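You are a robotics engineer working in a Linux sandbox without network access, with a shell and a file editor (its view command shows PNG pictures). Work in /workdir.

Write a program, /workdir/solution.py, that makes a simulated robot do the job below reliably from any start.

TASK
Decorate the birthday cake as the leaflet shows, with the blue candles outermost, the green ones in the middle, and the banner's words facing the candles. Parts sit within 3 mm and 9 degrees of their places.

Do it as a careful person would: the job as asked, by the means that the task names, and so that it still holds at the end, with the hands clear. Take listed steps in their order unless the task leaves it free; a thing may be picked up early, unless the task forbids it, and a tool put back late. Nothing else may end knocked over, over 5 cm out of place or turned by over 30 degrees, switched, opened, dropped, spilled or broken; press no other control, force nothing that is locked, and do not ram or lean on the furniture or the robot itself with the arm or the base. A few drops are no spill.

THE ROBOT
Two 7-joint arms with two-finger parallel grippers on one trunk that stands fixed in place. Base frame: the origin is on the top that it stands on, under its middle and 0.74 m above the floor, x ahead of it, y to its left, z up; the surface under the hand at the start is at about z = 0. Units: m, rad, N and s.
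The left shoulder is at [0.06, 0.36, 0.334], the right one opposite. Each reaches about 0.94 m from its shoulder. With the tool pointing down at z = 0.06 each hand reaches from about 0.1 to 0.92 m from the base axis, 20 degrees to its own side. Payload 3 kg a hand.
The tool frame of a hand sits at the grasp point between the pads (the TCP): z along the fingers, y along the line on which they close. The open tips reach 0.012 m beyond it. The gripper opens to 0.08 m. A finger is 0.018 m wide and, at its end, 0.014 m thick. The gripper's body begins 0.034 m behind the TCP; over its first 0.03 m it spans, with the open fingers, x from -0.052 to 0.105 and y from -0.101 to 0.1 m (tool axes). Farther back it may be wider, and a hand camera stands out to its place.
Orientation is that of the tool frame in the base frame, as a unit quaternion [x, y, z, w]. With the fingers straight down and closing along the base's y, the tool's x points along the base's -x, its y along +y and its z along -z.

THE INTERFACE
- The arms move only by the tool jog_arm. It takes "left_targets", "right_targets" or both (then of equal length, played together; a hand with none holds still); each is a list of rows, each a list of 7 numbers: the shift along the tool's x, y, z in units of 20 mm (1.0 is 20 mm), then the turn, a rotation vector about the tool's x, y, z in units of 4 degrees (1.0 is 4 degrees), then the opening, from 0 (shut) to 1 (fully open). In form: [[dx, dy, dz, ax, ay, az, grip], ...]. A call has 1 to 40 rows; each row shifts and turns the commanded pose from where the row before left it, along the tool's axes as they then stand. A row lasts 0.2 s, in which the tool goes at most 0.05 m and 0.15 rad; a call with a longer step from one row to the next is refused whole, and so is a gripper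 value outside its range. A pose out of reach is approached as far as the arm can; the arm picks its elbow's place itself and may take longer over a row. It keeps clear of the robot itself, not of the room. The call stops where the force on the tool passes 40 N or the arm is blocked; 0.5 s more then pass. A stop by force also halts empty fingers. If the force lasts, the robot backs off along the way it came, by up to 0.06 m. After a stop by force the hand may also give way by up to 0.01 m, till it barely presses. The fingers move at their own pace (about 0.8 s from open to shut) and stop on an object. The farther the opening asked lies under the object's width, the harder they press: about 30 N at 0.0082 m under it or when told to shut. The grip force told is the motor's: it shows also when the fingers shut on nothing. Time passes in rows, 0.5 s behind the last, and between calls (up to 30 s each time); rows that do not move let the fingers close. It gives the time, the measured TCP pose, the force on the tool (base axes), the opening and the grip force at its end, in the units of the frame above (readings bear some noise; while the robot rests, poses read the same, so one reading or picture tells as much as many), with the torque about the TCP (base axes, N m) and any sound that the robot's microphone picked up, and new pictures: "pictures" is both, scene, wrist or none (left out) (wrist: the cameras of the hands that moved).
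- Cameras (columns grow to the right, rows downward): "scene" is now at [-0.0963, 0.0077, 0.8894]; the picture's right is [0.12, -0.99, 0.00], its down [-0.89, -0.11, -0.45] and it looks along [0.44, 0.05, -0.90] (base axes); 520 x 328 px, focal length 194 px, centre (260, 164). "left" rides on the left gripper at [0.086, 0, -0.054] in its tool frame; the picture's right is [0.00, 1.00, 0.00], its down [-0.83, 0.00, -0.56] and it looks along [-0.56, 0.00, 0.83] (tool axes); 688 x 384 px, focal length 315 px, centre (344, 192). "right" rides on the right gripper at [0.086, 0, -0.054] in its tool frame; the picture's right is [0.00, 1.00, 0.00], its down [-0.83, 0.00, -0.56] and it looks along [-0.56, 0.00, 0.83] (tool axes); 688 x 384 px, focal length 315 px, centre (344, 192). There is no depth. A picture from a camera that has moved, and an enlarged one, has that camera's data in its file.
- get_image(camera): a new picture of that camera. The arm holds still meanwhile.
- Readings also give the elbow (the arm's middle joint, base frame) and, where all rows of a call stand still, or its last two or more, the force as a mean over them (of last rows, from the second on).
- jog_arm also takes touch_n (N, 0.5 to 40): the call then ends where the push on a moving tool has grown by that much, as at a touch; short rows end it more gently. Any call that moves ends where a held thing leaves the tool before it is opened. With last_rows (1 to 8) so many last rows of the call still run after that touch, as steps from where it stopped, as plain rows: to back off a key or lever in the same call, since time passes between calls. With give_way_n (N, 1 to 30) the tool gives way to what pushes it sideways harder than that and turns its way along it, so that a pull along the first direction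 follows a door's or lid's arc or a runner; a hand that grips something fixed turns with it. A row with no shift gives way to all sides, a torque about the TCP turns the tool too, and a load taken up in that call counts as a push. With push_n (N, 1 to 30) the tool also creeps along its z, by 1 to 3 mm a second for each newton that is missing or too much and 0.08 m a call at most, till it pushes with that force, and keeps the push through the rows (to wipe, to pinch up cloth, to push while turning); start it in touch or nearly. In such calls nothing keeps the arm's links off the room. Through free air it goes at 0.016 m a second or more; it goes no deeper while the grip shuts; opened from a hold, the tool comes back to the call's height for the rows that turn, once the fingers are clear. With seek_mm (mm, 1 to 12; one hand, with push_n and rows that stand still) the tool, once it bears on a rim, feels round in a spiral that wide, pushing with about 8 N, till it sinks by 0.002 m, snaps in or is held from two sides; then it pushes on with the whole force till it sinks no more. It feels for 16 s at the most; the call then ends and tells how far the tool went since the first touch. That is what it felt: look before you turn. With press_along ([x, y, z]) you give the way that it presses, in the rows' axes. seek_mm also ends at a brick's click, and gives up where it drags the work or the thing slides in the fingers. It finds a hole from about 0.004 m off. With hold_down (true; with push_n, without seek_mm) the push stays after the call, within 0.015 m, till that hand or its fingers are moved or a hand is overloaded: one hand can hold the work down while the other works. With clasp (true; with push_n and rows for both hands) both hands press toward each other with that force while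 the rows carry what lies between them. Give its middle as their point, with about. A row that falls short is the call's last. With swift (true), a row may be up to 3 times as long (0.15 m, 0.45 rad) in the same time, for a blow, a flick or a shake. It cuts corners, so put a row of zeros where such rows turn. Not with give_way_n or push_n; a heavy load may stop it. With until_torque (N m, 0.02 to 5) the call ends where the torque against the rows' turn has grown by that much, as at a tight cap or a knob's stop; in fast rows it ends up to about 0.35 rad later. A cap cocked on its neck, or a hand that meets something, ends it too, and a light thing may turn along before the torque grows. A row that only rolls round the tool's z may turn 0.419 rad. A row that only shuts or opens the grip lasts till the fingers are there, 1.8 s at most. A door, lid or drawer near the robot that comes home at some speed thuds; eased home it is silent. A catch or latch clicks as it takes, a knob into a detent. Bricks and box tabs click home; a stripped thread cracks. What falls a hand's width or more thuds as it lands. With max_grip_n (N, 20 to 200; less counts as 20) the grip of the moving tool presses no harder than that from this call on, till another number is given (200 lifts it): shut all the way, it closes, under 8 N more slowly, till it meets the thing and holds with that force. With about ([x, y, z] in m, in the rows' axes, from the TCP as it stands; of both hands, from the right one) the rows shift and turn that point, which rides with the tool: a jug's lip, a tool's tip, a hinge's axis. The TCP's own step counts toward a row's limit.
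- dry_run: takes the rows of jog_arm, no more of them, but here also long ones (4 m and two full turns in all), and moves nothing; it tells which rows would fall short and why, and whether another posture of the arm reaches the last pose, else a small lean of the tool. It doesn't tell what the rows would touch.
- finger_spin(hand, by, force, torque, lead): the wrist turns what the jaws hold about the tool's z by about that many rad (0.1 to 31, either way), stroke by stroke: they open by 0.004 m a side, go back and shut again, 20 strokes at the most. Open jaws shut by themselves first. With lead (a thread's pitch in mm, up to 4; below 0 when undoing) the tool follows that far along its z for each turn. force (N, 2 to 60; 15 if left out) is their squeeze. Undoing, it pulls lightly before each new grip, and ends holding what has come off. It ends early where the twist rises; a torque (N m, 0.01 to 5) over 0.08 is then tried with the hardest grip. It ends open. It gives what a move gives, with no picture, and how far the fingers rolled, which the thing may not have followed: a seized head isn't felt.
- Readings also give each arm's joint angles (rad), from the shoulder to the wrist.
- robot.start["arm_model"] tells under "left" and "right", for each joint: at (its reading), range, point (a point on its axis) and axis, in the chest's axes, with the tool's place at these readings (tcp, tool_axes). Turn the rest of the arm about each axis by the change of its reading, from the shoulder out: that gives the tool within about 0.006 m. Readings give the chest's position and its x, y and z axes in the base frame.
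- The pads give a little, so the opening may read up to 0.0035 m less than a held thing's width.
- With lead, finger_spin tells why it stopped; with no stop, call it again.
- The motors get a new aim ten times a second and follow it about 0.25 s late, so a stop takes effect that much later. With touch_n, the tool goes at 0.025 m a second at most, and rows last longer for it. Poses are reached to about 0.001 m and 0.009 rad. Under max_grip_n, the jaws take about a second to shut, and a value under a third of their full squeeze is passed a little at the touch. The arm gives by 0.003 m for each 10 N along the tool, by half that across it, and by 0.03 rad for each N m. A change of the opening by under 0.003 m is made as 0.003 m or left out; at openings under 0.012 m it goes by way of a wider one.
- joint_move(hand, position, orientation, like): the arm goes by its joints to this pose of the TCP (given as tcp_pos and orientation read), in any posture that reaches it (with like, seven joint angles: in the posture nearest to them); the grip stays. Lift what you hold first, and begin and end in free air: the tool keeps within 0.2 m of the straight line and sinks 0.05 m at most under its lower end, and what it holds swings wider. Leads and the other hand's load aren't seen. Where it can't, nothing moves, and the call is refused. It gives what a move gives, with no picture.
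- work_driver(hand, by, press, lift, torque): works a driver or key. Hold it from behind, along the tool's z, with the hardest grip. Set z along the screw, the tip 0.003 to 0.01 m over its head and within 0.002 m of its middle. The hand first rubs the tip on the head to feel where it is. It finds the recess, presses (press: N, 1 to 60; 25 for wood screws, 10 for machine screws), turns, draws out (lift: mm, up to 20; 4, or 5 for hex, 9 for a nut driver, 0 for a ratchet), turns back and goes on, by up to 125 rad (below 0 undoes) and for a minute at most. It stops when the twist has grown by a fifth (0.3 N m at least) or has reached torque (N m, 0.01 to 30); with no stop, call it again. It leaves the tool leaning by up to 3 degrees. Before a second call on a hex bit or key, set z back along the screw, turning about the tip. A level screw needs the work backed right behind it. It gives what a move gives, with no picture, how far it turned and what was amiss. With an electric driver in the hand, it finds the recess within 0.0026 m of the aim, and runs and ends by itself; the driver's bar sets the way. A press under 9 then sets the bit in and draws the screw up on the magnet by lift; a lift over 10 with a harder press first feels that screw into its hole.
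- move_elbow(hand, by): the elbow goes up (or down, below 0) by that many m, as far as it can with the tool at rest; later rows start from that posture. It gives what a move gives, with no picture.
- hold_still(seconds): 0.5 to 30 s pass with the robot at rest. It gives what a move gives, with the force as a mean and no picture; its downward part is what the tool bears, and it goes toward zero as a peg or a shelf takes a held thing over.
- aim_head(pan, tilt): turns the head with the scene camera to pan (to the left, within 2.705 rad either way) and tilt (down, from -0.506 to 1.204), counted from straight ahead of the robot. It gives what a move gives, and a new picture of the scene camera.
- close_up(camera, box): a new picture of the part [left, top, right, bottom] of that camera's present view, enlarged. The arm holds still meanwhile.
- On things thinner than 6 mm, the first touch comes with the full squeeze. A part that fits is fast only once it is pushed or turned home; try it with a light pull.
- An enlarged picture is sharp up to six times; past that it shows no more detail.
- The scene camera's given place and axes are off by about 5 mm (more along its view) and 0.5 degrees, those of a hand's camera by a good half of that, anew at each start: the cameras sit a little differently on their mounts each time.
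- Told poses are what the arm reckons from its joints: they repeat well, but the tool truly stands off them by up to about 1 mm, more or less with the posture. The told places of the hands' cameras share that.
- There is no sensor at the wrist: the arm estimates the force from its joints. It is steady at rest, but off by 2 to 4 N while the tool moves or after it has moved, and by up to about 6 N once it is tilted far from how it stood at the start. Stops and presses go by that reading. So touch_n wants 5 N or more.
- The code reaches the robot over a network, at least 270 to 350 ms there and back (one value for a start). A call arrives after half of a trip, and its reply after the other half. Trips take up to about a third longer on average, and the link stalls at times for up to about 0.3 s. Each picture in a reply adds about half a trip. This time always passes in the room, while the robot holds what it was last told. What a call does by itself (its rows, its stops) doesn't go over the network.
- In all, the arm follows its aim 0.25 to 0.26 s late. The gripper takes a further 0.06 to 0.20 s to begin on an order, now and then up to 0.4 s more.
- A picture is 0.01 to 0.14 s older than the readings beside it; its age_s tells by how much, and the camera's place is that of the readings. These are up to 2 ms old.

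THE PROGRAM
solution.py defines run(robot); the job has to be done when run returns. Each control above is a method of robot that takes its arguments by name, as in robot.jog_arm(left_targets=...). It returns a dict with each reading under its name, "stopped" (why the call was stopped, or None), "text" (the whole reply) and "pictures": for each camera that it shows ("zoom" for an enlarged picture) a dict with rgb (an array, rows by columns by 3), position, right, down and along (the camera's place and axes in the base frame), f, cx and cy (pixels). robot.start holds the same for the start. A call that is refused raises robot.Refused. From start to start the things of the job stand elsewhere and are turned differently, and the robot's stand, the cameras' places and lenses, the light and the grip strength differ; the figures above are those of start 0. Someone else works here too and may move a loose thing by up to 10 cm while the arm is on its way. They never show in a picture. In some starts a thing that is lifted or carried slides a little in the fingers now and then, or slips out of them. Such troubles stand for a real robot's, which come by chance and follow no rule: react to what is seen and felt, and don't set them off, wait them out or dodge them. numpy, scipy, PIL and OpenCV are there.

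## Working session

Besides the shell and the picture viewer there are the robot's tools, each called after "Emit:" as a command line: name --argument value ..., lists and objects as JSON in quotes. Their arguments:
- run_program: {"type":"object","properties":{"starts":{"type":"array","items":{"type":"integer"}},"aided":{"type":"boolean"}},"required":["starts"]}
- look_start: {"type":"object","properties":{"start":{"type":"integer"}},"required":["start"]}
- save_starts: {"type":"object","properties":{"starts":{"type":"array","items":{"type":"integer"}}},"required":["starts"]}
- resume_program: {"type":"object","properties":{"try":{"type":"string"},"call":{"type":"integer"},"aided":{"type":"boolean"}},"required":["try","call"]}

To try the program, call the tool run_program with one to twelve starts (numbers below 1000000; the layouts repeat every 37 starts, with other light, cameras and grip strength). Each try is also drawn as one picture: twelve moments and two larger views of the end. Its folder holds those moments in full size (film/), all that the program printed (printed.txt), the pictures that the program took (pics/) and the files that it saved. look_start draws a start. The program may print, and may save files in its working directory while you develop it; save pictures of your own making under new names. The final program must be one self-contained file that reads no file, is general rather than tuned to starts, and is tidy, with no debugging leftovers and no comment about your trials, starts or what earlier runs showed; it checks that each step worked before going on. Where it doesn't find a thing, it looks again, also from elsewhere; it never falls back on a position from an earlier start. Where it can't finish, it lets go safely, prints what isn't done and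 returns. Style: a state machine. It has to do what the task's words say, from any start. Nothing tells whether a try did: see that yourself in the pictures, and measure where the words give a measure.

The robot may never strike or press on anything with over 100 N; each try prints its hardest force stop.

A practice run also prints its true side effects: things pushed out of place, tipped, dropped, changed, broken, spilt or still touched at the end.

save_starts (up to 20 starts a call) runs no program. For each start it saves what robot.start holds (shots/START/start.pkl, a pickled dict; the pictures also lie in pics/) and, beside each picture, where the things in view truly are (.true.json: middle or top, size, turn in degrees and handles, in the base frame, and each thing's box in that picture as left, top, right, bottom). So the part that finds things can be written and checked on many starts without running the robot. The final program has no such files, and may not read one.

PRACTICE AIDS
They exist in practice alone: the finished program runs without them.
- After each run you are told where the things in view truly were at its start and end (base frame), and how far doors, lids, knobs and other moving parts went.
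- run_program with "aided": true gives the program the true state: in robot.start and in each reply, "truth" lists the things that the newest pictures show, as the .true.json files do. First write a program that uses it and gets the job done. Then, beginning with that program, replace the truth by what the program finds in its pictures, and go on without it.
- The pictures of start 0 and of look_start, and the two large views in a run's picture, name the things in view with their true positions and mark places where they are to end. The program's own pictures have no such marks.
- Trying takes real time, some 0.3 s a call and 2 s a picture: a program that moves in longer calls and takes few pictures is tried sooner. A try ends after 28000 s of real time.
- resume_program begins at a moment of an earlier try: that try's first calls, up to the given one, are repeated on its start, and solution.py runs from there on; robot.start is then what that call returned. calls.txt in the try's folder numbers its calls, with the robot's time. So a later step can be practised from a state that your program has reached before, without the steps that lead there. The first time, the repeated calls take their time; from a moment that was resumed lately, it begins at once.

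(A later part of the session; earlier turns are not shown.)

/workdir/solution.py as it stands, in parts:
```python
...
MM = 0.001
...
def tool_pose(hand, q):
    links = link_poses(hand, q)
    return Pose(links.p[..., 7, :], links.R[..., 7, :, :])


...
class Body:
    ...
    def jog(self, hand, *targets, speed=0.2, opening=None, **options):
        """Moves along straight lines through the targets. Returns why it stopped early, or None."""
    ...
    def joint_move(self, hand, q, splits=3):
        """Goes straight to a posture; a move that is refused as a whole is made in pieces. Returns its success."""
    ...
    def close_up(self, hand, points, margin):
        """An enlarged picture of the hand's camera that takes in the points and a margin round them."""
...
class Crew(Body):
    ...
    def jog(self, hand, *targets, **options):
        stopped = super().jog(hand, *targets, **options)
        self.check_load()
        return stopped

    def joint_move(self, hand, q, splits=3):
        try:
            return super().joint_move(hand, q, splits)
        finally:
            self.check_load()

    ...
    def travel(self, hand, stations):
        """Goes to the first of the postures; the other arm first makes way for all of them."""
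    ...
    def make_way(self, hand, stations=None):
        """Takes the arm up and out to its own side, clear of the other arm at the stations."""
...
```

View /workdir/v/a.png

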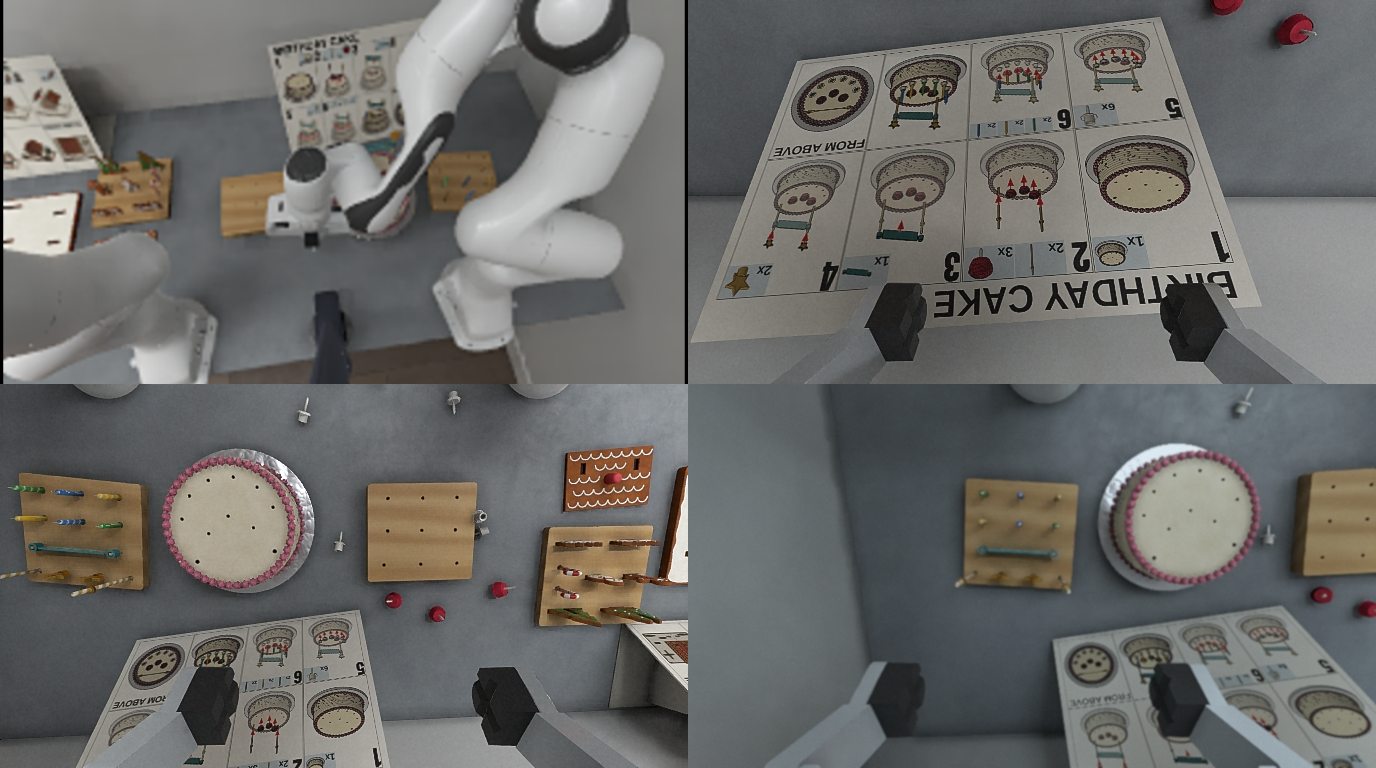

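```bash
cd /workdir; cat > dev/probe5.py <<'E'
def _probe(job):
    c=job.crew; r=c.robot
    a=np.array([-0.234, 0.124, 0.447, 1.888, 0.195, 1.485, -1.288]); b=np.array([0.398,0.553,0.446,1.7426,0.2245,1.1256,-0.9118])
    c.jog('left',opening=.0157)
    pts=np.array([[.66,.05,.28],[.6,.05,.26],[.7,.05,.4]])
    c.travel('left',[a]); c.make_way('right')
    for s in np.arange(.1,.85,.05):
        q=a+s*(b-a); t=tool_pose('left',q); st=c.jog('left',t,speed=.05,touch_n=8)
        _print(round(s,2),c.tool['left'].p/MM,c.q['left'].round(2).tolist(),c.force['left'],st and st[:80])
        if st: break
    r.aim_head(pan=0.05,tilt=0.65); r.close_up(camera='scene',box=[170,90,350,220])
    c.travel('left',[a])
    try: c.joint_move('left',b); _print('fast ok',c.q['left'].round(2).tolist())
    except Trouble as e: _print(e,c.tool['left'].p/MM)
    r.close_up(camera='scene',box=[170,90,350,220])
    raise SystemError('stop')
E
{ cat src/*.py; echo; cat dev/hooks.py dev/probe5.py; echo "DEV=dict(before={'choose':_probe},save=())"; } > solution.py
```

```text
(no output)
```

Emit:
run_program --starts '[82]' --aided true

```text
start 82: the program ran to its end; ended at 48 s after 25 calls; force stops 0; side effects: none; picture: runs/024_start82/film.png
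truly, at the start (base frame, m): birthday cake middle [0.336, -0.157, 0.047], turned -84.0 degrees; sugar rose middle [0.481, 0.105, 0.02], turned 153.0 degrees; sugar rose middle [0.464, 0.319, 0.02], turned 85.0 degrees; sugar rose middle [0.513, 0.196, 0.021], turned -65.0 degrees; candle holder middle [0.143, 0.208, 0.012], turned 147.0 degrees; candle holder middle [0.33, 0.254, 0.026], turned 165.0 degrees; candle holder middle [0.151, -0.041, 0.012], turned 59.0 degrees; candle holder middle [0.099, 0.089, 0.008], turned -29.0 degrees; blue candle middle [0.327, -0.418, 0.043], turned -96.0 degrees; yellow candle middle [0.289, -0.353, 0.043], turned -96.0 degrees; green candle middle [0.276, -0.472, 0.043], turned -96.0 degrees; green candle middle [0.334, -0.358, 0.043], turned -96.0 degrees; yellow candle middle [0.321, -0.477, 0.043], turned -96.0 degrees; blue candle middle [0.282, -0.413, 0.043], turned -96.0 degrees; striped banner post middle [0.423, -0.351, 0.081], turned -96.0 degrees; striped banner post middle [0.406, -0.501, 0.081], turned -96.0 degrees
truly, at the end (base frame, m): birthday cake middle [0.336, -0.157, 0.047], turned -84.0 degrees; sugar rose middle [0.481, 0.105, 0.02], turned 153.0 degrees; sugar rose middle [0.464, 0.319, 0.02], turned 85.0 degrees; sugar rose middle [0.513, 0.196, 0.021], turned -65.0 degrees; candle holder middle [0.143, 0.208, 0.012], turned 147.0 degrees; candle holder middle [0.36, 0.267, 0.008], turned 113.0 degrees; candle holder middle [0.33, 0.254, 0.026], turned 165.0 degrees; candle holder middle [0.151, -0.041, 0.012], turned 59.0 degrees; candle holder middle [0.099, 0.089, 0.008], turned -29.0 degrees; candle holder middle [0.37, 0.013, 0.008], turned 64.0 degrees; yellow candle middle [0.289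, -0.353, 0.043], turned -96.0 degrees; green candle middle [0.276, -0.472, 0.043], turned -96.0 degrees; yellow candle middle [0.321, -0.477, 0.043], turned -96.0 degrees; blue candle middle [0.282, -0.413, 0.043], turned -96.0 degrees; striped banner post middle [0.423, -0.351, 0.081], turned -96.0 degrees; striped banner post middle [0.406, -0.501, 0.081], turned -96.0 degrees
^^^^^
  File "solution.py", line 404, in gaps
    return np.vstack([self.hand_clearance(tool_pose(hand, q), opening, load), self.arm_gaps(hand, q, opening)[:3]])
                                          ~~~~~~~~~^^^^^^^^^
  File "solution.py", line 181, in tool_pose
    links = link_poses(hand, q)
  File "solution.py", line 165, in link_poses
    x, y, z, p = (np.broadcast_to(v, q.shape[:-1] + (3,)) for v in (EX, EY, UP, SHOULDER[hand]))
    ^^^^^^^^^^
  File "solution.py", line 165, in <genexpr>
    x, y, z, p = (np.broadcast_to(v, q.shape[:-1] + (3,)) for v in (EX, EY, UP, SHOULDER[hand]))
                                     ^^^^^^^
AttributeError: 'list' object has no attribute 'shape'

done 0 t=48 real=97 cpu=28 []
```

```bash
cd /workdir; sed -i "s/c.travel('left',\[a\])/c.travel('left',a[None])/g" dev/probe5.py; { cat src/*.py; echo; cat dev/hooks.py dev/probe5.py; echo "DEV=dict(before={'choose':_probe},save=())"; } > solution.py
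```

```text
(no output)
```

Emit:
run_program --starts '[82]' --aided true

```text
start 82: the program ran to its end; ended at 93 s after 48 calls; force stops 0; side effects: none; picture: runs/025_start82/film.png
truly, at the start (base frame, m): birthday cake middle [0.336, -0.157, 0.047], turned -84.0 degrees; sugar rose middle [0.481, 0.105, 0.02], turned 153.0 degrees; sugar rose middle [0.464, 0.319, 0.02], turned 85.0 degrees; sugar rose middle [0.513, 0.196, 0.021], turned -65.0 degrees; candle holder middle [0.143, 0.208, 0.012], turned 147.0 degrees; candle holder middle [0.33, 0.254, 0.026], turned 165.0 degrees; candle holder middle [0.151, -0.041, 0.012], turned 59.0 degrees; candle holder middle [0.099, 0.089, 0.008], turned -29.0 degrees; blue candle middle [0.327, -0.418, 0.043], turned -96.0 degrees; yellow candle middle [0.289, -0.353, 0.043], turned -96.0 degrees; green candle middle [0.276, -0.472, 0.043], turned -96.0 degrees; green candle middle [0.334, -0.358, 0.043], turned -96.0 degrees; yellow candle middle [0.321, -0.477, 0.043], turned -96.0 degrees; blue candle middle [0.282, -0.413, 0.043], turned -96.0 degrees; striped banner post middle [0.423, -0.351, 0.081], turned -96.0 degrees; striped banner post middle [0.406, -0.501, 0.081], turned -96.0 degrees
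truly, at the end (base frame, m): birthday cake middle [0.336, -0.157, 0.047], turned -84.0 degrees; sugar rose middle [0.481, 0.105, 0.02], turned 153.0 degrees; sugar rose middle [0.464, 0.319, 0.02], turned 85.0 degrees; sugar rose middle [0.513, 0.196, 0.021], turned -65.0 degrees; candle holder middle [0.143, 0.208, 0.012], turned 147.0 degrees; candle holder middle [0.36, 0.267, 0.008], turned 113.0 degrees; candle holder middle [0.33, 0.254, 0.026], turned 165.0 degrees; candle holder middle [0.151, -0.041, 0.012], turned 59.0 degrees; candle holder middle [0.099, 0.089, 0.008], turned -29.0 degrees; candle holder middle [0.37, 0.013, 0.008], turned 64.0 degrees; blue candle middle [0.327, -0.418, 0.043], turned -96.0 degrees; green candle middle [0.334, -0.358, 0.043], turned -96.0 degrees; yellow candle middle [0.321, -0.477, 0.043], turned -96.0 degrees; striped banner post middle [0.423, -0.351, 0.081], turned -96.0 degrees; striped banner post middle [0.406, -0.501, 0.081], turned -96.0 degrees; birthday banner middle [0.373, -0.423, 0.038], turned -96.0 degrees
0.1 [558.3 180.5 321.3] [-0.18, 0.17, 0.45, 1.87, 0.2, 1.45, -1.25] [ 1.  -0.2  0.7] None
0.15 [558.5 163.8 314.9] [-0.16, 0.19, 0.47, 1.86, 0.2, 1.43, -1.23] [-0.5  1.7 -0.2] None
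0.2 [556.8 146.8 308.7] [-0.14, 0.21, 0.48, 1.86, 0.19, 1.41, -1.2] [-1.1  0.6  1.3] None
0.25 [555.5 128.8 301.5] [-0.12, 0.23, 0.49, 1.85, 0.2, 1.39, -1.18] [ 1.3 -0.1  0. ] None
0.3 [553.1 111.  293.9] [-0.09, 0.26, 0.5, 1.85, 0.19, 1.37, -1.16] [0.  1.2 0.7] None
0.35 [551.1  93.3 287.1] [-0.07, 0.28, 0.51, 1.84, 0.19, 1.35, -1.14] [ 0.9 -0.3 -0.1] None
0.4 [547.3  76.6 279.9] [-0.05, 0.3, 0.52, 1.83, 0.19, 1.34, -1.12] [ 0.7  1.9 -1.5] None
0.45 [542.4  58.5 272.8] [-0.02, 0.32, 0.53, 1.83, 0.18, 1.31, -1.1] [-0.4 -0.1  0.9] None
0.5 [537.3  41.3 264.7] [0.0, 0.35, 0.54, 1.82, 0.18, 1.3, -1.08] [-0.7  1.   0.8] None
0.55 [532.1  23.7 257.1] [0.03, 0.38, 0.55, 1.81, 0.17, 1.28, -1.05] [-0.4  1.2  2.2] None
0.6 [525.2   6.5 249.9] [0.05, 0.4, 0.56, 1.81, 0.17, 1.26, -1.03] [-0.1  1.  -0.9] None
0.65 [518.3 -10.5 242.4] [0.08, 0.42, 0.56, 1.8, 0.16, 1.24, -1.01] [ 1.   1.8 -0.4] None
0.7 [510.4 -28.1 234.1] [0.11, 0.45, 0.56, 1.79, 0.16, 1.23, -0.98] [-0.1 -0.6 -0.6] None
0.75 [501.7 -44.8 226.6] [0.13, 0.47, 0.57, 1.78, 0.15, 1.2, -0.96] [-0.4  0.2  0.7] None
0.8 [492.  -61.  218.3] [0.16, 0.5, 0.58, 1.77, 0.15, 1.19, -0.94] [ 1.2 -0.9  0.3] None
fast ok [0.38, 0.56, 0.47, 1.75, 0.22, 1.12, -0.91]
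Traceback (most recent call last):
  File "solution.py", line 2704, in run
    if name in DEV.get('before',{}): DEV['before'][name](job)
                                     ~~~~~~~~~~~~~~~~~~~^^^^^
  File "solution.py", line 2732, in _probe
    raise SystemError('stop')
SystemError: stop

done 0 t=92 real=149 cpu=33 []
```

```bash
cd /workdir; wc -l src/*.py; ls dev; ls runs | tail -20
```

```text
   146 src/a_geom.py
   107 src/b_arm.py
   298 src/c_space.py
   233 src/d_body.py
   328 src/e_fit.py
   155 src/f_kit.py
   366 src/g_table.py
   190 src/h_plan.py
   219 src/i_crew.py
   558 src/j_job.py
  2600 total
_all.py
ba.py
ba13.pkl
ba2.pkl
ba8.pkl
ctx.sh
dd.sh
dry.py
ed.py
fk0.py
fm.py
hooks.py
kin.py
layouts.pkl
lib.py
meas.py
mk.sh
mk_tables.py
mont.py
p1.py
p2.py
p3.py
p4.py
p5.py
p6.py
pk.py
probe2.py
probe3.py
probe4.py
probe5.py
probe_lib.py
real.pkl
rec.py
st.py
t_c1.py
t_c2.py
t_c3.py
t_d1.py
t_d2.py
t_d3.py
t_d4.py
t_d5.py
t_d6.py
t_d7.py
t_d8.py
t_dim.py
t_fit.py
t_jog.py
t_k1.py
t_k2.py
t_l1.py
t_lie.py
t_o1.py
t_pad.py
t_pad2.py
t_pad3.py
t_ref.py
t_ref2.py
t_rose.py
t_s0.py
t_s1.py
t_s2.py
t_s3.py
t_seats.py
t_star.py
t_top.py
t_tug.py
t_tug2.py
t_tug3.py
t_tug4.py
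t_tug5.py
t_u1.py
t_u2.py
t_u3.py
t_u4.py
t_wall.py
tables.pkl
tr.sh
track.py
020_start39
020_start41
020_start42
020_start49
021_start41
022_start41
023_start74
023_start75
023_start77
023_start78
023_start82
023_start83
023_start84
023_start85
023_start86
023_start89
023_start92
023_start93
024_start82
025_start82
```

```bash
cd /workdir; cat src/j_job.py
```

```text
# ---------------------------------------------------------------- the state machine

OVERHEAD = np.array([[0, 1, 0], [1, 0, 0], [0, 0, -1.0]])  # a camera that looks straight down
MOST_SURVEYS = 5
MOST_FAILURES = 14
MOST_DRAGS = 40
MOST_REVIEWS = 3
MOST_STROKES = 24


class Job:
    """Each state does one step, checks it, and returns the next state."""

    def __init__(self, robot):
        self.rng = np.random.default_rng(0)
        self.table = Table(self.rng)
        self.crew = Crew(robot, self.table, self.rng)
        self.seat = self.part = self.reach = self.onward = self.gauge = self.drop = self.hunt = None
        self.choice = []  # the parts that would do for the seat
        self.ignored = []  # the parts that the fingers may touch
        self.calibrated = set()
        self.surveys = self.plans = self.passes = self.drags = self.strokes = self.alarms = self.reviews = 0

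    def work(self):
        state = self.prepare
        while state:
            state = self.step(state)

    def step(self, state):
        try:
            return state()
        except Lost as loss:
            print(loss)
            self.forget(loss.part)
        except Trouble as trouble:
            print(trouble)
        return self.recover

    def forget(self, part):
        """The part has to be found anew."""
        self.table.parts.remove(part)
        self.hunt = Search(self.table, part.middle)

    # ------------------------------------------------------------ looking round

    def prepare(self):
        for hand in HANDS:
            self.crew.jog(hand, self.crew.aim[hand].shifted(max(0.44 - self.crew.aim[hand].p[2], 0) * UP))
        return self.survey

    def overhead_view(self, hand, y):
        crew, count = self.crew, 200
        spots = (0.33, y, 0.57) + self.rng.normal(size=(count, 3)) * 0.012 * min(self.surveys, 4)
        spin = self.rng.normal(size=(count, 3)) * DEG * (2, 3, 3) - 4 * DEG * EY
        tools = Pose(spots, rotation(spin) @ OVERHEAD) @ CAMERA_MOUNT.inverse()
        found = postures(crew.fixed_space(), hand, [tools], crew.opening[hand], 0.0, crew.q[hand], least=0.02, most=1)
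        if not found:
            raise Trouble("there is no view from above")
        crew.travel(hand, found[0].q)
        if hand not in self.calibrated and not crew.holds_part(hand):
            crew.jog(hand, opening=FULL_OPENING)
            if calibrate_camera(crew, hand, self.rng):
                self.calibrated.add(hand)
        view = crew.shoot(hand)
        view.cast = crew.cast[hand] = np.median(view.chroma, axis=(0, 1))
        view.screens = []
        return view

    def survey(self):
        """Finds the cake, the stands, the leaflets and the loose parts."""
        table, crew = self.table, self.crew
        self.surveys += 1
        views = [self.overhead_view("right", -0.4), self.overhead_view("left", 0.0)]
        centre = table.find_cake(views)
        if centre is None:
            raise Trouble("the cake is not to be seen")
        top = crew.shoot("left" if centre[1] > -0.2 else "right", centre + CAKE_TOP * UP + 0.09 * heading(circle(12)))
        top.screens, top.doubt = [], 0.5 * MM
        if not table.fit_cake(centre, [top]):
            raise Trouble("the holes in the cake are not to be made out")
        views.append(self.overhead_view("left", 0.36))
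        table.find_boards(views)
        table.find_leaflets(views)
        if not (table.stand and table.leaflets):
            raise Trouble("the candle stand or the leaflet is not to be seen")
        if not self.hunt:
            table.find_walls(views)
            table.find_clutter(views)
            table.read_candle_colours(crew.shoot("right", table.stand.corners, 0.02).without(*table.parts))
            self.hunt = Search(table, min([*table.boards, table.cake], key=lambda t: t.shape is not BOARD_SHAPE).pose.p)
        self.gather("left", views[-1])
        return self.carry if crew.load else self.choose

    def gather(self, hand, view):
        """Takes a closer look at whatever might be a missing part, and notes those that are."""
        table = self.table
        for kind, colour in table.missing():
            for spot in sorted(table.stray_spots(view, colour), key=lambda spot: norm(spot - self.hunt.middle))[:10]:
                if (kind, colour) not in table.missing():
                    break
                close = self.crew.shoot(hand, [spot], 0.012 + 1.2 * kind.shape.radius)
                fit = table.fit_loose(kind, spot, [close])
                part = Part(kind.shape, fit.pose, kind, colour, views=[close])
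                is_new = all(norm(part.middle - known.middle) > 0.009 for known in table.parts)
                if is_new and fit.quality > SURE_FIT and colour_share(part, colour, close) > 0.25:
                    table.parts.append(part)
        view.screens = table.screens()
        self.hunt.note(view)

    def search(self):
        """Looks for missing parts at places that no view has shown yet."""
        crew, points = self.crew, self.hunt.next_points()
        if points is None:
            self.hunt = Search(self.table, self.hunt.middle)
            raise Trouble("a part is not to be found")
        hand = crew.look_at(points, crew.eyes_round(points.mean(0), (0.3, 0.5), (50, 90)))
        self.gather(hand, crew.shoot(hand))
        return self.carry if crew.load else self.choose

    # ------------------------------------------------------------ fetching a part

    def choose(self):
        """Takes the next seat in the leaflet's order."""
        table = self.table
        open_seats = [seat for seat in table.seats if not seat.part and seat.failures < MOST_FAILURES
                      and all(under.part for under in seat.on)]
        if not open_seats:
            return self.review
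        self.seat, self.plans, self.passes = open_seats[0], 0, 0
        spare = table.spare_parts(self.seat.kind, self.seat.colour)
        if not spare or (table.missing() and self.hunt.looks < 3):
            return self.search
        self.choice = [part for part in spare if table.is_on_cake(part)] or spare
        sticks = [part for kind in STICKS for part in table.parts if part.kind is kind and part.base is table.stand]
        if all(part.is_stuck for part in self.choice) and sticks and self.strokes < MOST_STROKES:
            self.strokes += 1
            self.choice = [min(sticks, key=lambda part: part.failures)]
            self.seat = table.home_of(self.choice[0])
        self.onward = onward_costs(table, self.crew.fixed_space(self.choice), self.seat)
        if np.isinf(list(self.onward.values())).all():
            self.seat.failures += 3
            raise Trouble(f"no hand gets at the seat of {self.seat}")
        return self.plan

    def best_reach(self, part, ignored, onward=None):
        """The best way for either hand to take the part, or None. Without onward costs a pinch will do."""
        space, holds, found = self.crew.fixed_space(ignored), part.kind.holds, []
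        costs = [hold.cost + self.rng.uniform(0, 0.7) * part.failures for hold in holds]
        for hand, near in self.crew.q.items():
            if onward:
                found += reaches(space, hand, part.pose @ part.kind.spins, holds, costs + onward[hand], near, 1)
            else:
                found += pinches(space, hand, part, near, self.rng)
        return min(found, key=lambda reach: reach.cost, default=None)

    def plan(self):
        """Chooses the part, the hand and the hold. If no part offers a firm hold, one is to be dragged."""
        self.plans += 1
        choice = sorted(self.choice, key=lambda part: (part.failures, part is not self.part))
        loose = [part for part in choice if not part.base]
        ways = [(part, [part], self.onward) for part in choice if part.base or part.failures % 4 < 3]
        if self.drags < MOST_DRAGS:
            ways += [(part, [part, *nudged], None) for nudged in ([], self.table.loose_parts) for part in loose]
        for self.part, self.ignored, onward in ways if self.plans < 6 else ():
            self.reach = self.best_reach(self.part, self.ignored, onward)
            if self.reach:
                return self.approach
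        for part in loose:
            part.is_stuck = True
        raise Trouble(f"no hand gets at the {self.seat.kind.name}")

    def approach(self):
        """Comes to the part in two steps, measuring it anew before each."""
        part, reach, crew, table = self.part, self.reach, self.crew, self.table
        hand, relative = reach.hand, part.pose.inverse() @ reach.tool
        crew.travel(hand, reach.q)
        crew.jog(hand, opening=reach.hold.opening)
        wide = crew.shoot(hand)
        for thing in (table.cake, table.stand, *table.boards):
            if norm(thing.pose.p - part.pose.p) < 0.19 and thing.shape is not RACK_SHAPE:
                if self.alarms < 2 and table.has_moved(thing, wide):
                    return self.start_over
                if thing is not table.cake:
                    table.refit_board(thing, [wide])
        views = []
        for station in (1, 2):
            view = crew.shoot(hand, part.corners)
            if view.outline_length(part) > LEAST_OUTLINE:
                views.append(view)
                self.measure_part(views)
            if part.colour != self.seat.colour:
                return self.choose
            tool = part.pose @ relative
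            distance, angle = tool.gap_to(reach.tool)
            gap = sweep_clearance(crew.fixed_space(self.ignored), stations_of(join([tool]))[1:3], reach.hold.opening)[0]
            if distance > 0.012 or angle > 15 * DEG or gap < -0.5 * MM:
                part.views += views[-1:]
                return self.plan
            if station == 1:
                crew.steer(hand, stations_of(tool)[1])
        self.grip(hand, tool, reach.hold)
        width = reach.hold.width if reach.hold.firm else crew.opening[hand]
        crew.load = Load(hand, part, Hold(part.pose.inverse() @ crew.tool[hand], width, 0.0))
        if not reach.hold.firm:
            return self.drag
        axis = part.pose.z if part.base else UP
        part.base, part.views = None, []
        crew.steer(hand, crew.tool[hand].shifted(0.025 * axis), crew.tool[hand].shifted(LIFT * UP), speed=0.06)
        return self.carry

    def measure_part(self, views):
        """Finds the part again, where it stands or lies."""
        part, kind = self.part, self.part.kind
        views = [view.without(part) for view in views]
        if part.base:
            spin = 25 * DEG if kind is STAR else None
            freedom = part_freedom(kind, part.pose, 2 * MM, 0.5 * MM, 1.5 * DEG, spin, part.pose.p)
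        else:
            part.pose = self.table.grounded(part.shape, part.pose, (part.views + views)[-2:][0])
            freedom = self.table.loose_freedom(kind, part.pose, 2.5 * MM, 5 * DEG)
        earlier = [view.without(part) for view in part.views[-2:]]
        fit = fit_pose(part.shape, part.pose, freedom, views + earlier, self.rng, 2000)
        if not part.base and (min(fit.support[:len(views)]) < 0.8 or kind.oddness(fit.pose) > 3):
            fit = self.table.fit_loose(kind, part.pose.at(*part.shape.centroid), views + earlier, [fit])
        if fit.support[len(views) - 1] < 0.4:
            if part.base and part.failures < 3:
                raise Trouble(f"the {kind.name} is not to be made out")
            raise Lost(part, "is no longer there")
        part.pose = fit.pose
        if kind is CANDLE:
            part.colour = max(CANDLE_SPOTS.values(), key=lambda colour: colour_share(part, colour, views[0]))

    def grip(self, hand, tool, hold):
        """Goes in to the tool pose and shuts the fingers; backs out again if that fails."""
        crew, start = self.crew, self.crew.tool[hand]
        crew.steer(hand, tool, speed=0.025, touch_n=BUMP_FORCE)
        if norm(crew.tool[hand].p - tool.p) < 5 * MM:
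            crew.jog(hand, opening=0, max_grip_n=GRIP_FORCE)
            if max(hold.firm * hold.width - 5 * MM, MM) < crew.opening[hand] < hold.width + 3.5 * MM:
                return
        found = crew.opening[hand]
        crew.jog(hand, opening=max(hold.opening, found + 0.006))
        crew.steer(hand, start, speed=0.08)
        self.part.views = self.part.views[-1:]
        raise Trouble(f"the {hand} hand did not get hold of the {self.part.kind.name}")

    def drag(self):
        """Drags the nipped part to a place where there is room to take it."""
        crew, table, hand, count = self.crew, self.table, self.reach.hand, 1500
        tool, space, opening = crew.tool[hand], crew.fixed_space(self.ignored), self.reach.hold.opening
        shifts = self.rng.uniform(0.03, 0.18, (count, 1)) * heading(self.rng.uniform(-np.pi, np.pi, count))
        yaws, rises = self.rng.normal(size=count) * 0.4, self.rng.choice([3 * MM, 0.04, LIFT], (count, 1))
        path = [Pose(tool.p + share * shifts + rises * UP, turn(UP, share * yaws) @ tool.R)
                for share in (0, 0.15, 0.3, 0.5, 0.75, 1)]
        spots = self.part.middle + shifts
        spots[:, 2] = table.ground(spots)
        end = Pose((tool.p + shifts) + (spots[:, 2:] - table.ground(self.part.middle[None])) * UP, path[-1].R)
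        cost = cramping(crew.fixed_space([self.part]), spots) + 4 * norm(shifts) + 20 * rises[:, 0] + 60 * spots[:, 2]
        for tools in path[1:]:
            gap = replace(space, low=space.low - UP).distance((tools @ crew.load.hold.tool.inverse()).at(*self.part.shape.middle))
            cost += 100 * np.maximum(self.part.shape.radius - gap, 0)
        cost[(spots[:, 0] < 0.18) | (end.p[:, 2] > path[-1].p[:, 2])] = np.inf
        stations, space = [*path[1:], end, end.shifted(LIFT * UP)], crew.space_beside(OTHER[hand], space=space)
        for posture in postures(space, hand, stations, opening, cost, crew.q[hand], most=1):
            crew.steer(hand, *(tools[posture.index] for tools in (*path, end.shifted(MM * UP))), speed=0.025,
                       touch_n=BUMP_FORCE)
        self.drags += 1
        return self.let_go(opening)

    def let_go(self, opening):
        """Leaves the held part on the table, and looks how it has come to lie."""
        crew = self.crew
        hand, part, crew.load = crew.load.hand, crew.carried(), None
        self.forget(part)
        crew.jog(hand, opening=opening)
        crew.steer(hand, crew.tool[hand].shifted(LIFT * UP), speed=0.08)
        self.gather(hand, crew.shoot(hand))
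        return self.choose

    def stuck_part(self):
        """A loose part that no fingers get at, or None."""
        others = [part for part in self.table.loose_parts if part is not self.part]
        for part in others:
            if part.is_stuck is None:
                part.is_stuck = not self.best_reach(part, others)
            if part.is_stuck:
                return part
        return None

    def rake(self):
        """Sweeps a part out of its corner with the stick that is in the hand."""
        crew, part, hand = self.crew, self.stuck_part(), self.crew.load.hand
        self.strokes += 1
        stroke = rake_stroke(self.table, crew.fixed_space([part]), hand, crew.load, part, self.rng)
        if not stroke:
            self.strokes += 3
            return self.hand_over
        stations, sweep = stroke
        crew.travel(hand, stations)
        crew.steer(hand, *sweep, speed=0.025, touch_n=BUMP_FORCE)
        self.forget(part)
        crew.steer(hand, crew.tool[hand].shifted(0.035 * UP), speed=0.1)
        self.gather(hand, crew.shoot(hand))
        return self.carry

    def measure_held(self, views):
        """Finds how the part sits in the fingers."""
        crew, part = self.crew, self.crew.carried()
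        tool, views = crew.tool[crew.load.hand], [view.without(part) for view in views]
        wobble = (5 if part.kind is ROSE else 2) * DEG
        for slide in (1, 4):
            freedom = Freedom(tool.at(0, 0, PAD_MIDDLE), 1.5 * MM * tool.R.T * [[slide], [0.7], [slide]],
                              [wobble * tool.x, 4 * DEG * slide * tool.y, wobble * tool.z])
            fit = fit_pose(part.shape, part.pose, freedom, views, self.rng, 1200 * slide)
            if fit.quality > (SURE_FIT if slide == 1 else 0.4):
                crew.note_grasp(fit.pose)
                return fit
        crew.jog(crew.load.hand)
        raise Trouble(f"the {part.kind.name} is not to be made out in the fingers")

    def carry(self):
        """Decides whether this hand seats the part or passes it on, or first rakes with it."""
        crew, table, kind = self.crew, self.table, self.part.kind
        hand = crew.load.hand
        view = crew.shoot(hand, crew.carried().corners)
        if view.outline_length(self.part) > LEAST_OUTLINE:
            self.measure_held([view])
        if kind in STICKS and self.strokes < MOST_STROKES:
            if table.missing() and self.hunt.looks < 3:
                return self.search
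            if self.stuck_part():
                return self.rake
        for self.reach in seat_reaches(table, crew.fixed_space(), hand, self.seat, [crew.load.hold], True):
            if self.reach.cost < self.onward[OTHER[hand]].min() + PASS_COST + 1.5:
                seat = table.seat_pose(self.seat, table.marks(self.seat))
                self.drop = (self.reach.tool @ crew.load.hold.tool.inverse()).p[2] - seat.p[2]
                return self.align
        return self.hand_over

    def hand_over(self):
        """Passes the part to the other hand."""
        crew, part = self.crew, self.part
        self.passes += 1
        if self.passes % 5 == 0:
            raise Trouble(f"no hand finds a hold that brings the {part.kind.name} to its seat")
        giver, taker = crew.load.hand, OTHER[crew.load.hand]
        for give, take in pass_plans(crew.fixed_space(), giver, crew.load.hold, part, self.onward[taker], self.rng):
            crew.jog(taker, opening=take.hold.opening)
            crew.travel(giver, give.q)
            if crew.try_travel(taker, take.q[0]):
                break
        else:
            raise Trouble(f"the {part.kind.name} cannot be passed on")
        relative = (give.tool @ give.hold.tool.inverse()).inverse() @ take.tool
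        for station in (1, 2):
            views = [crew.shoot(hand, crew.carried().corners) for hand in (taker, giver)]
            views[0].doubt, views[1].doubt = 0.3 * MM, 1.2 * MM
            self.measure_held(views)
            tool = part.pose @ relative
            if hand_gaps(crew.tool[giver].inverse() @ join([tool]), take.hold.opening, give.hold.opening)[0] < 0:
                raise Trouble(f"the {part.kind.name} has slid in the fingers")
            if station == 1:
                crew.steer(taker, pass_stations(tool)[1], speed=0.1)
        self.grip(taker, tool, take.hold)
        crew.load = Load(taker, part, Hold(part.pose.inverse() @ crew.tool[taker], take.hold.width, 0.0))
        crew.jog(giver, opening=give.hold.opening)
        crew.steer(giver, crew.tool[giver].shifted(-STANDOFF * crew.tool[giver].z), speed=0.08)
        return self.carry

    # ------------------------------------------------------------ seating it

    def sight(self, least_spread):
        """Measures the held part against its seat; the free hand goes on till both are seen from enough sides."""
        gauge, part = self.gauge, self.crew.carried()
        lower_end = part.pose.to_world(part.shape.corners[part.shape.corners[:, 2] < 0.07])
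        points = np.concatenate([lower_end, gauge.mouths, gauge.mouths - (0.02 if self.seat.on else 0) * UP])
        views = [gauge.view(self.reach.hand, points)]
        for place in range(4):
            if place:
                gauge.move_observer(self.tool_for(self.seat.sink + HOVER), part, [view.pose.p for view in views[1:]])
            views.append(gauge.view(gauge.observer, points))
            shown = gauge.register(views)
            if shown.any(1).all() and gauge.spread(views, shown & self.measure_held(views).borne_out(15)) >= least_spread:
                return
        raise Trouble(f"the seat of {self.seat} is not to be made out")

    def tool_for(self, height):
        """The tool pose at which the held part stands so high above its seat, lined up with it."""
        part, seat = self.crew.carried(), self.table.seat_pose(self.seat, self.gauge.marks)
        if part.kind.is_round:
            axes = swing(part.pose.z, seat.z) @ part.pose.R
        else:
            turned = seat @ part.kind.spins
            axes = turned.R[turned.gap_to(part.pose)[1].argmin()]
        return Pose(seat.p + height * seat.z, axes) @ self.crew.load.hold.tool

    def align(self):
        """Lines the part up just above its seat."""
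        crew, table, part, hand = self.crew, self.table, self.part, self.reach.hand
        gauge = self.gauge = Gauge(crew, self.seat, self.reach)
        crew.travel(hand, self.reach.q[::-1])
        hover = self.tool_for(self.seat.sink + HOVER)
        gauge.move_observer(hover, part, [hover.at(*CAMERA_MOUNT.p)])
        if self.alarms < 2 and any(table.has_moved(table.base_of(self.seat), crew.shoot(hand)) for hand in HANDS):
            return self.start_over
        for attempt in range(5):
            self.sight(0.5 if attempt else 0.0)
            tool = self.tool_for(self.seat.sink + HOVER)
            miss = (tool @ crew.load.hold.tool.inverse()).p - part.pose.p
            if attempt and norm(miss) < 2.5 * MM and tool.gap_to(crew.tool[hand])[1] < 3 * DEG:
                return self.insert
            if crew.steer(hand, *([] if attempt else [tool.shifted(0.015 * UP)]), tool, speed=0.08):
                break
        raise Trouble(f"the {part.kind.name} does not come to rest over its seat")

    def insert(self):
        """Lowers the part gently, and lets go just short of the end."""
        crew, kind, sink, hand = self.crew, self.part.kind, self.seat.sink, self.reach.hand
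        for _ in range(3):
            tool = self.tool_for(sink + 2.5 * MM)
            if norm((tool.p - crew.tool[hand].p)[:2]) > 0.25 * MM:
                crew.steer(hand, tool, speed=0.02)
        above, inside, home = (self.tool_for(height) for height in (sink + 0.02, sink - 4 * MM, self.drop))
        crew.steer(hand, inside, speed=0.005, touch_n=TOUCH_FORCE)
        for _ in range(3):
            if crew.tool[hand].p[2] < inside.p[2] + 2.5 * MM and crew.tool[hand].p[2] > home.p[2] + 1.5 * MM:
                crew.steer(hand, home, speed=0.012, touch_n=TOUCH_FORCE)
        short = crew.tool[hand].p[2] - home.p[2]
        if short > 0.45 * (sink - self.drop):
            crew.steer(hand, above, speed=0.04)
            raise Trouble(f"the {kind.name} does not go in")
        part, opening, crew.load = crew.carried(), crew.load.hold.opening, None
        part.pose, part.base = part.pose.shifted(-(short + self.drop) * UP), self.table.base_of(self.seat)
        crew.jog(hand, opening=opening)
        crew.steer(hand, stations_of(crew.tool[hand])[1], speed=0.08)
        return self.check

    def fit_seated(self, part, views):
        mouth = part.pose.at(0, 0, part.kind.mouth + part.kind.sink)
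        spin = (18 if part.kind is STAR else 3) * DEG
        freedom = part_freedom(part.kind, part.pose, 0.7 * MM, 3 * MM, 2.5 * DEG, spin, mouth)
        return fit_pose(part.shape, part.pose, freedom, [view.without(part) for view in views], self.rng, 2500)

    def check(self):
        """Makes sure that the part stands in its seat."""
        part, gauge, hand = self.part, self.gauge, self.reach.hand
        points = part.corners[part.corners[:, 2] > part.base.corners[:, 2].max()]
        views = [gauge.view(hand, points)]
        for place in range(3):
            if place:
                gauge.move_observer(self.crew.tool[hand], part, [view.pose.p for view in views[1:]])
            views.append(gauge.view(gauge.observer, points))
            fit = self.fit_seated(part, views)
            if fit.borne_out().sum() > (place < 2):
                break
        else:
            raise Lost(part, "has not stayed in its seat")
        part.pose = fit.pose
        self.crew.steer(hand, self.crew.tool[hand].shifted(RISE * UP), speed=0.1)
        if not self.table.is_home(self.seat, gauge.marks, part.pose):
            raise Trouble(f"{self.seat} has not gone home")
        self.seat.part, self.alarms = part, 0
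        print(f"{self.seat} is in place")
        return self.choose

    def review(self):
        """Looks the cake over from several sides, till each part has shown in its place."""
        crew, table = self.crew, self.table
        self.reviews += 1
        doubts = {seat: [] for seat in table.seats if seat.part and self.reviews <= MOST_REVIEWS}
        earlier = [table.cake.middle]
        while doubts and len(earlier) < 7:
            parts = [seat.part for seat in doubts]
            points = np.array([part.pose.at(0, 0, 0.8 * part.shape.corners[:, 2].max()) for part in parts])
            eyes = crew.eyes_round(points.mean(0), (0.27, 0.4), (25, 55))
            cost = 4 * np.exp(-(norm(eyes[:, None] - np.array(earlier)) / 0.2) ** 2).sum(1)
            hand = crew.look_at(points, eyes, cost, parts + table.stacked_on(doubts))
            view = crew.shoot(hand, np.concatenate([part.corners for part in parts]))
            earlier.append(view.pose.p)
            view.doubt = 1.5 * MM
            for seat in list(doubts):
                fit = self.fit_seated(seat.part, [view])
                if fit.borne_out().all() and table.is_home(seat, table.marks(seat), fit.pose):
                    del doubts[seat]
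                elif fit.seen[0] > LEAST_OUTLINE:
                    doubts[seat].append(view)
        vacated = [self.vacate(seat, views) for seat, views in reversed(doubts.items()) if len(views) > 2]
        return self.choose if any(vacated) else self.finish

    def vacate(self, seat, views):
        """Opens a seat again whose part the views do not show in its place, unless another part rests on it."""
        print(f"{seat} is out of place")
        if self.table.stacked_on([seat]):
            return False
        part, seat.part = seat.part, None
        fit = self.fit_seated(part, views)
        if fit.quality > CHANCE_SUPPORT:
            part.pose = fit.pose
        else:
            self.forget(part)
        return True

    # ------------------------------------------------------------ trouble, and the end

    def start_over(self):
        print("something has been moved")
        self.alarms += 1
        return self.survey

    def recover(self):
        """Tries again, now and then with a fresh look at the table or a fresh grip."""
        if not self.seat:
            return self.survey if self.surveys < MOST_SURVEYS else self.finish
        self.seat.failures += 1
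        if self.part:
            self.part.failures += 1
        if self.seat.failures > MOST_FAILURES + 2:
            return self.finish
        if self.crew.load and (self.seat.failures >= MOST_FAILURES or self.seat.failures % 4 == 0):
            return self.put_down
        if self.seat.failures % 4 == 3:
            return self.survey
        return self.carry if self.crew.load else self.choose

    def put_down(self):
        """Lays the held part on a free place of the table."""
        crew, count = self.crew, 600
        hand, opening, space = crew.load.hand, crew.load.hold.opening, crew.fixed_space()
        balls = crew.load_balls(hand)
        spin = rotation(self.rng.normal(size=(count, 3)) * (0.4, 0.4, 2))
        tools = Pose(self.rng.uniform((0.2, -0.4, 0), (0.6, 0.4, 0), (count, 3)), spin @ TOOL_DOWN)
        lowest = tools.to_world(balls[:, :3])[..., 2].min(-1)
        tools = tools.shifted((3 * MM - lowest)[:, None] * UP)
        room = replace(space, low=space.low - UP).hand_clearance(tools, opening, balls)
        cost = np.where(room > 0.025, 30 * tools.p[:, 2] + cramping(space, tools.p * (1, 1, 0)), np.inf)
        found = postures(space, hand, [tools.shifted(LIFT * UP), tools], opening, cost, crew.q[hand], most=1)
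        if not found:
            raise Trouble("there is no free place on the table")
        crew.travel(hand, found[0].q)
        crew.steer(hand, tools[found[0].index], speed=0.025, touch_n=BUMP_FORCE)
        return self.let_go(opening)

    def finish(self):
        """Lets go of what is held, takes the hands clear and tells what is not done."""
        for _ in range(3):
            if self.crew.load:
                self.step(self.put_down)
        for hand in HANDS:
            self.step(partial(self.crew.make_way, hand))
        for seat in self.table.seats:
            if not seat.part:
                print(f"not done: {seat}")


def run(robot):
    Job(robot).work()
```

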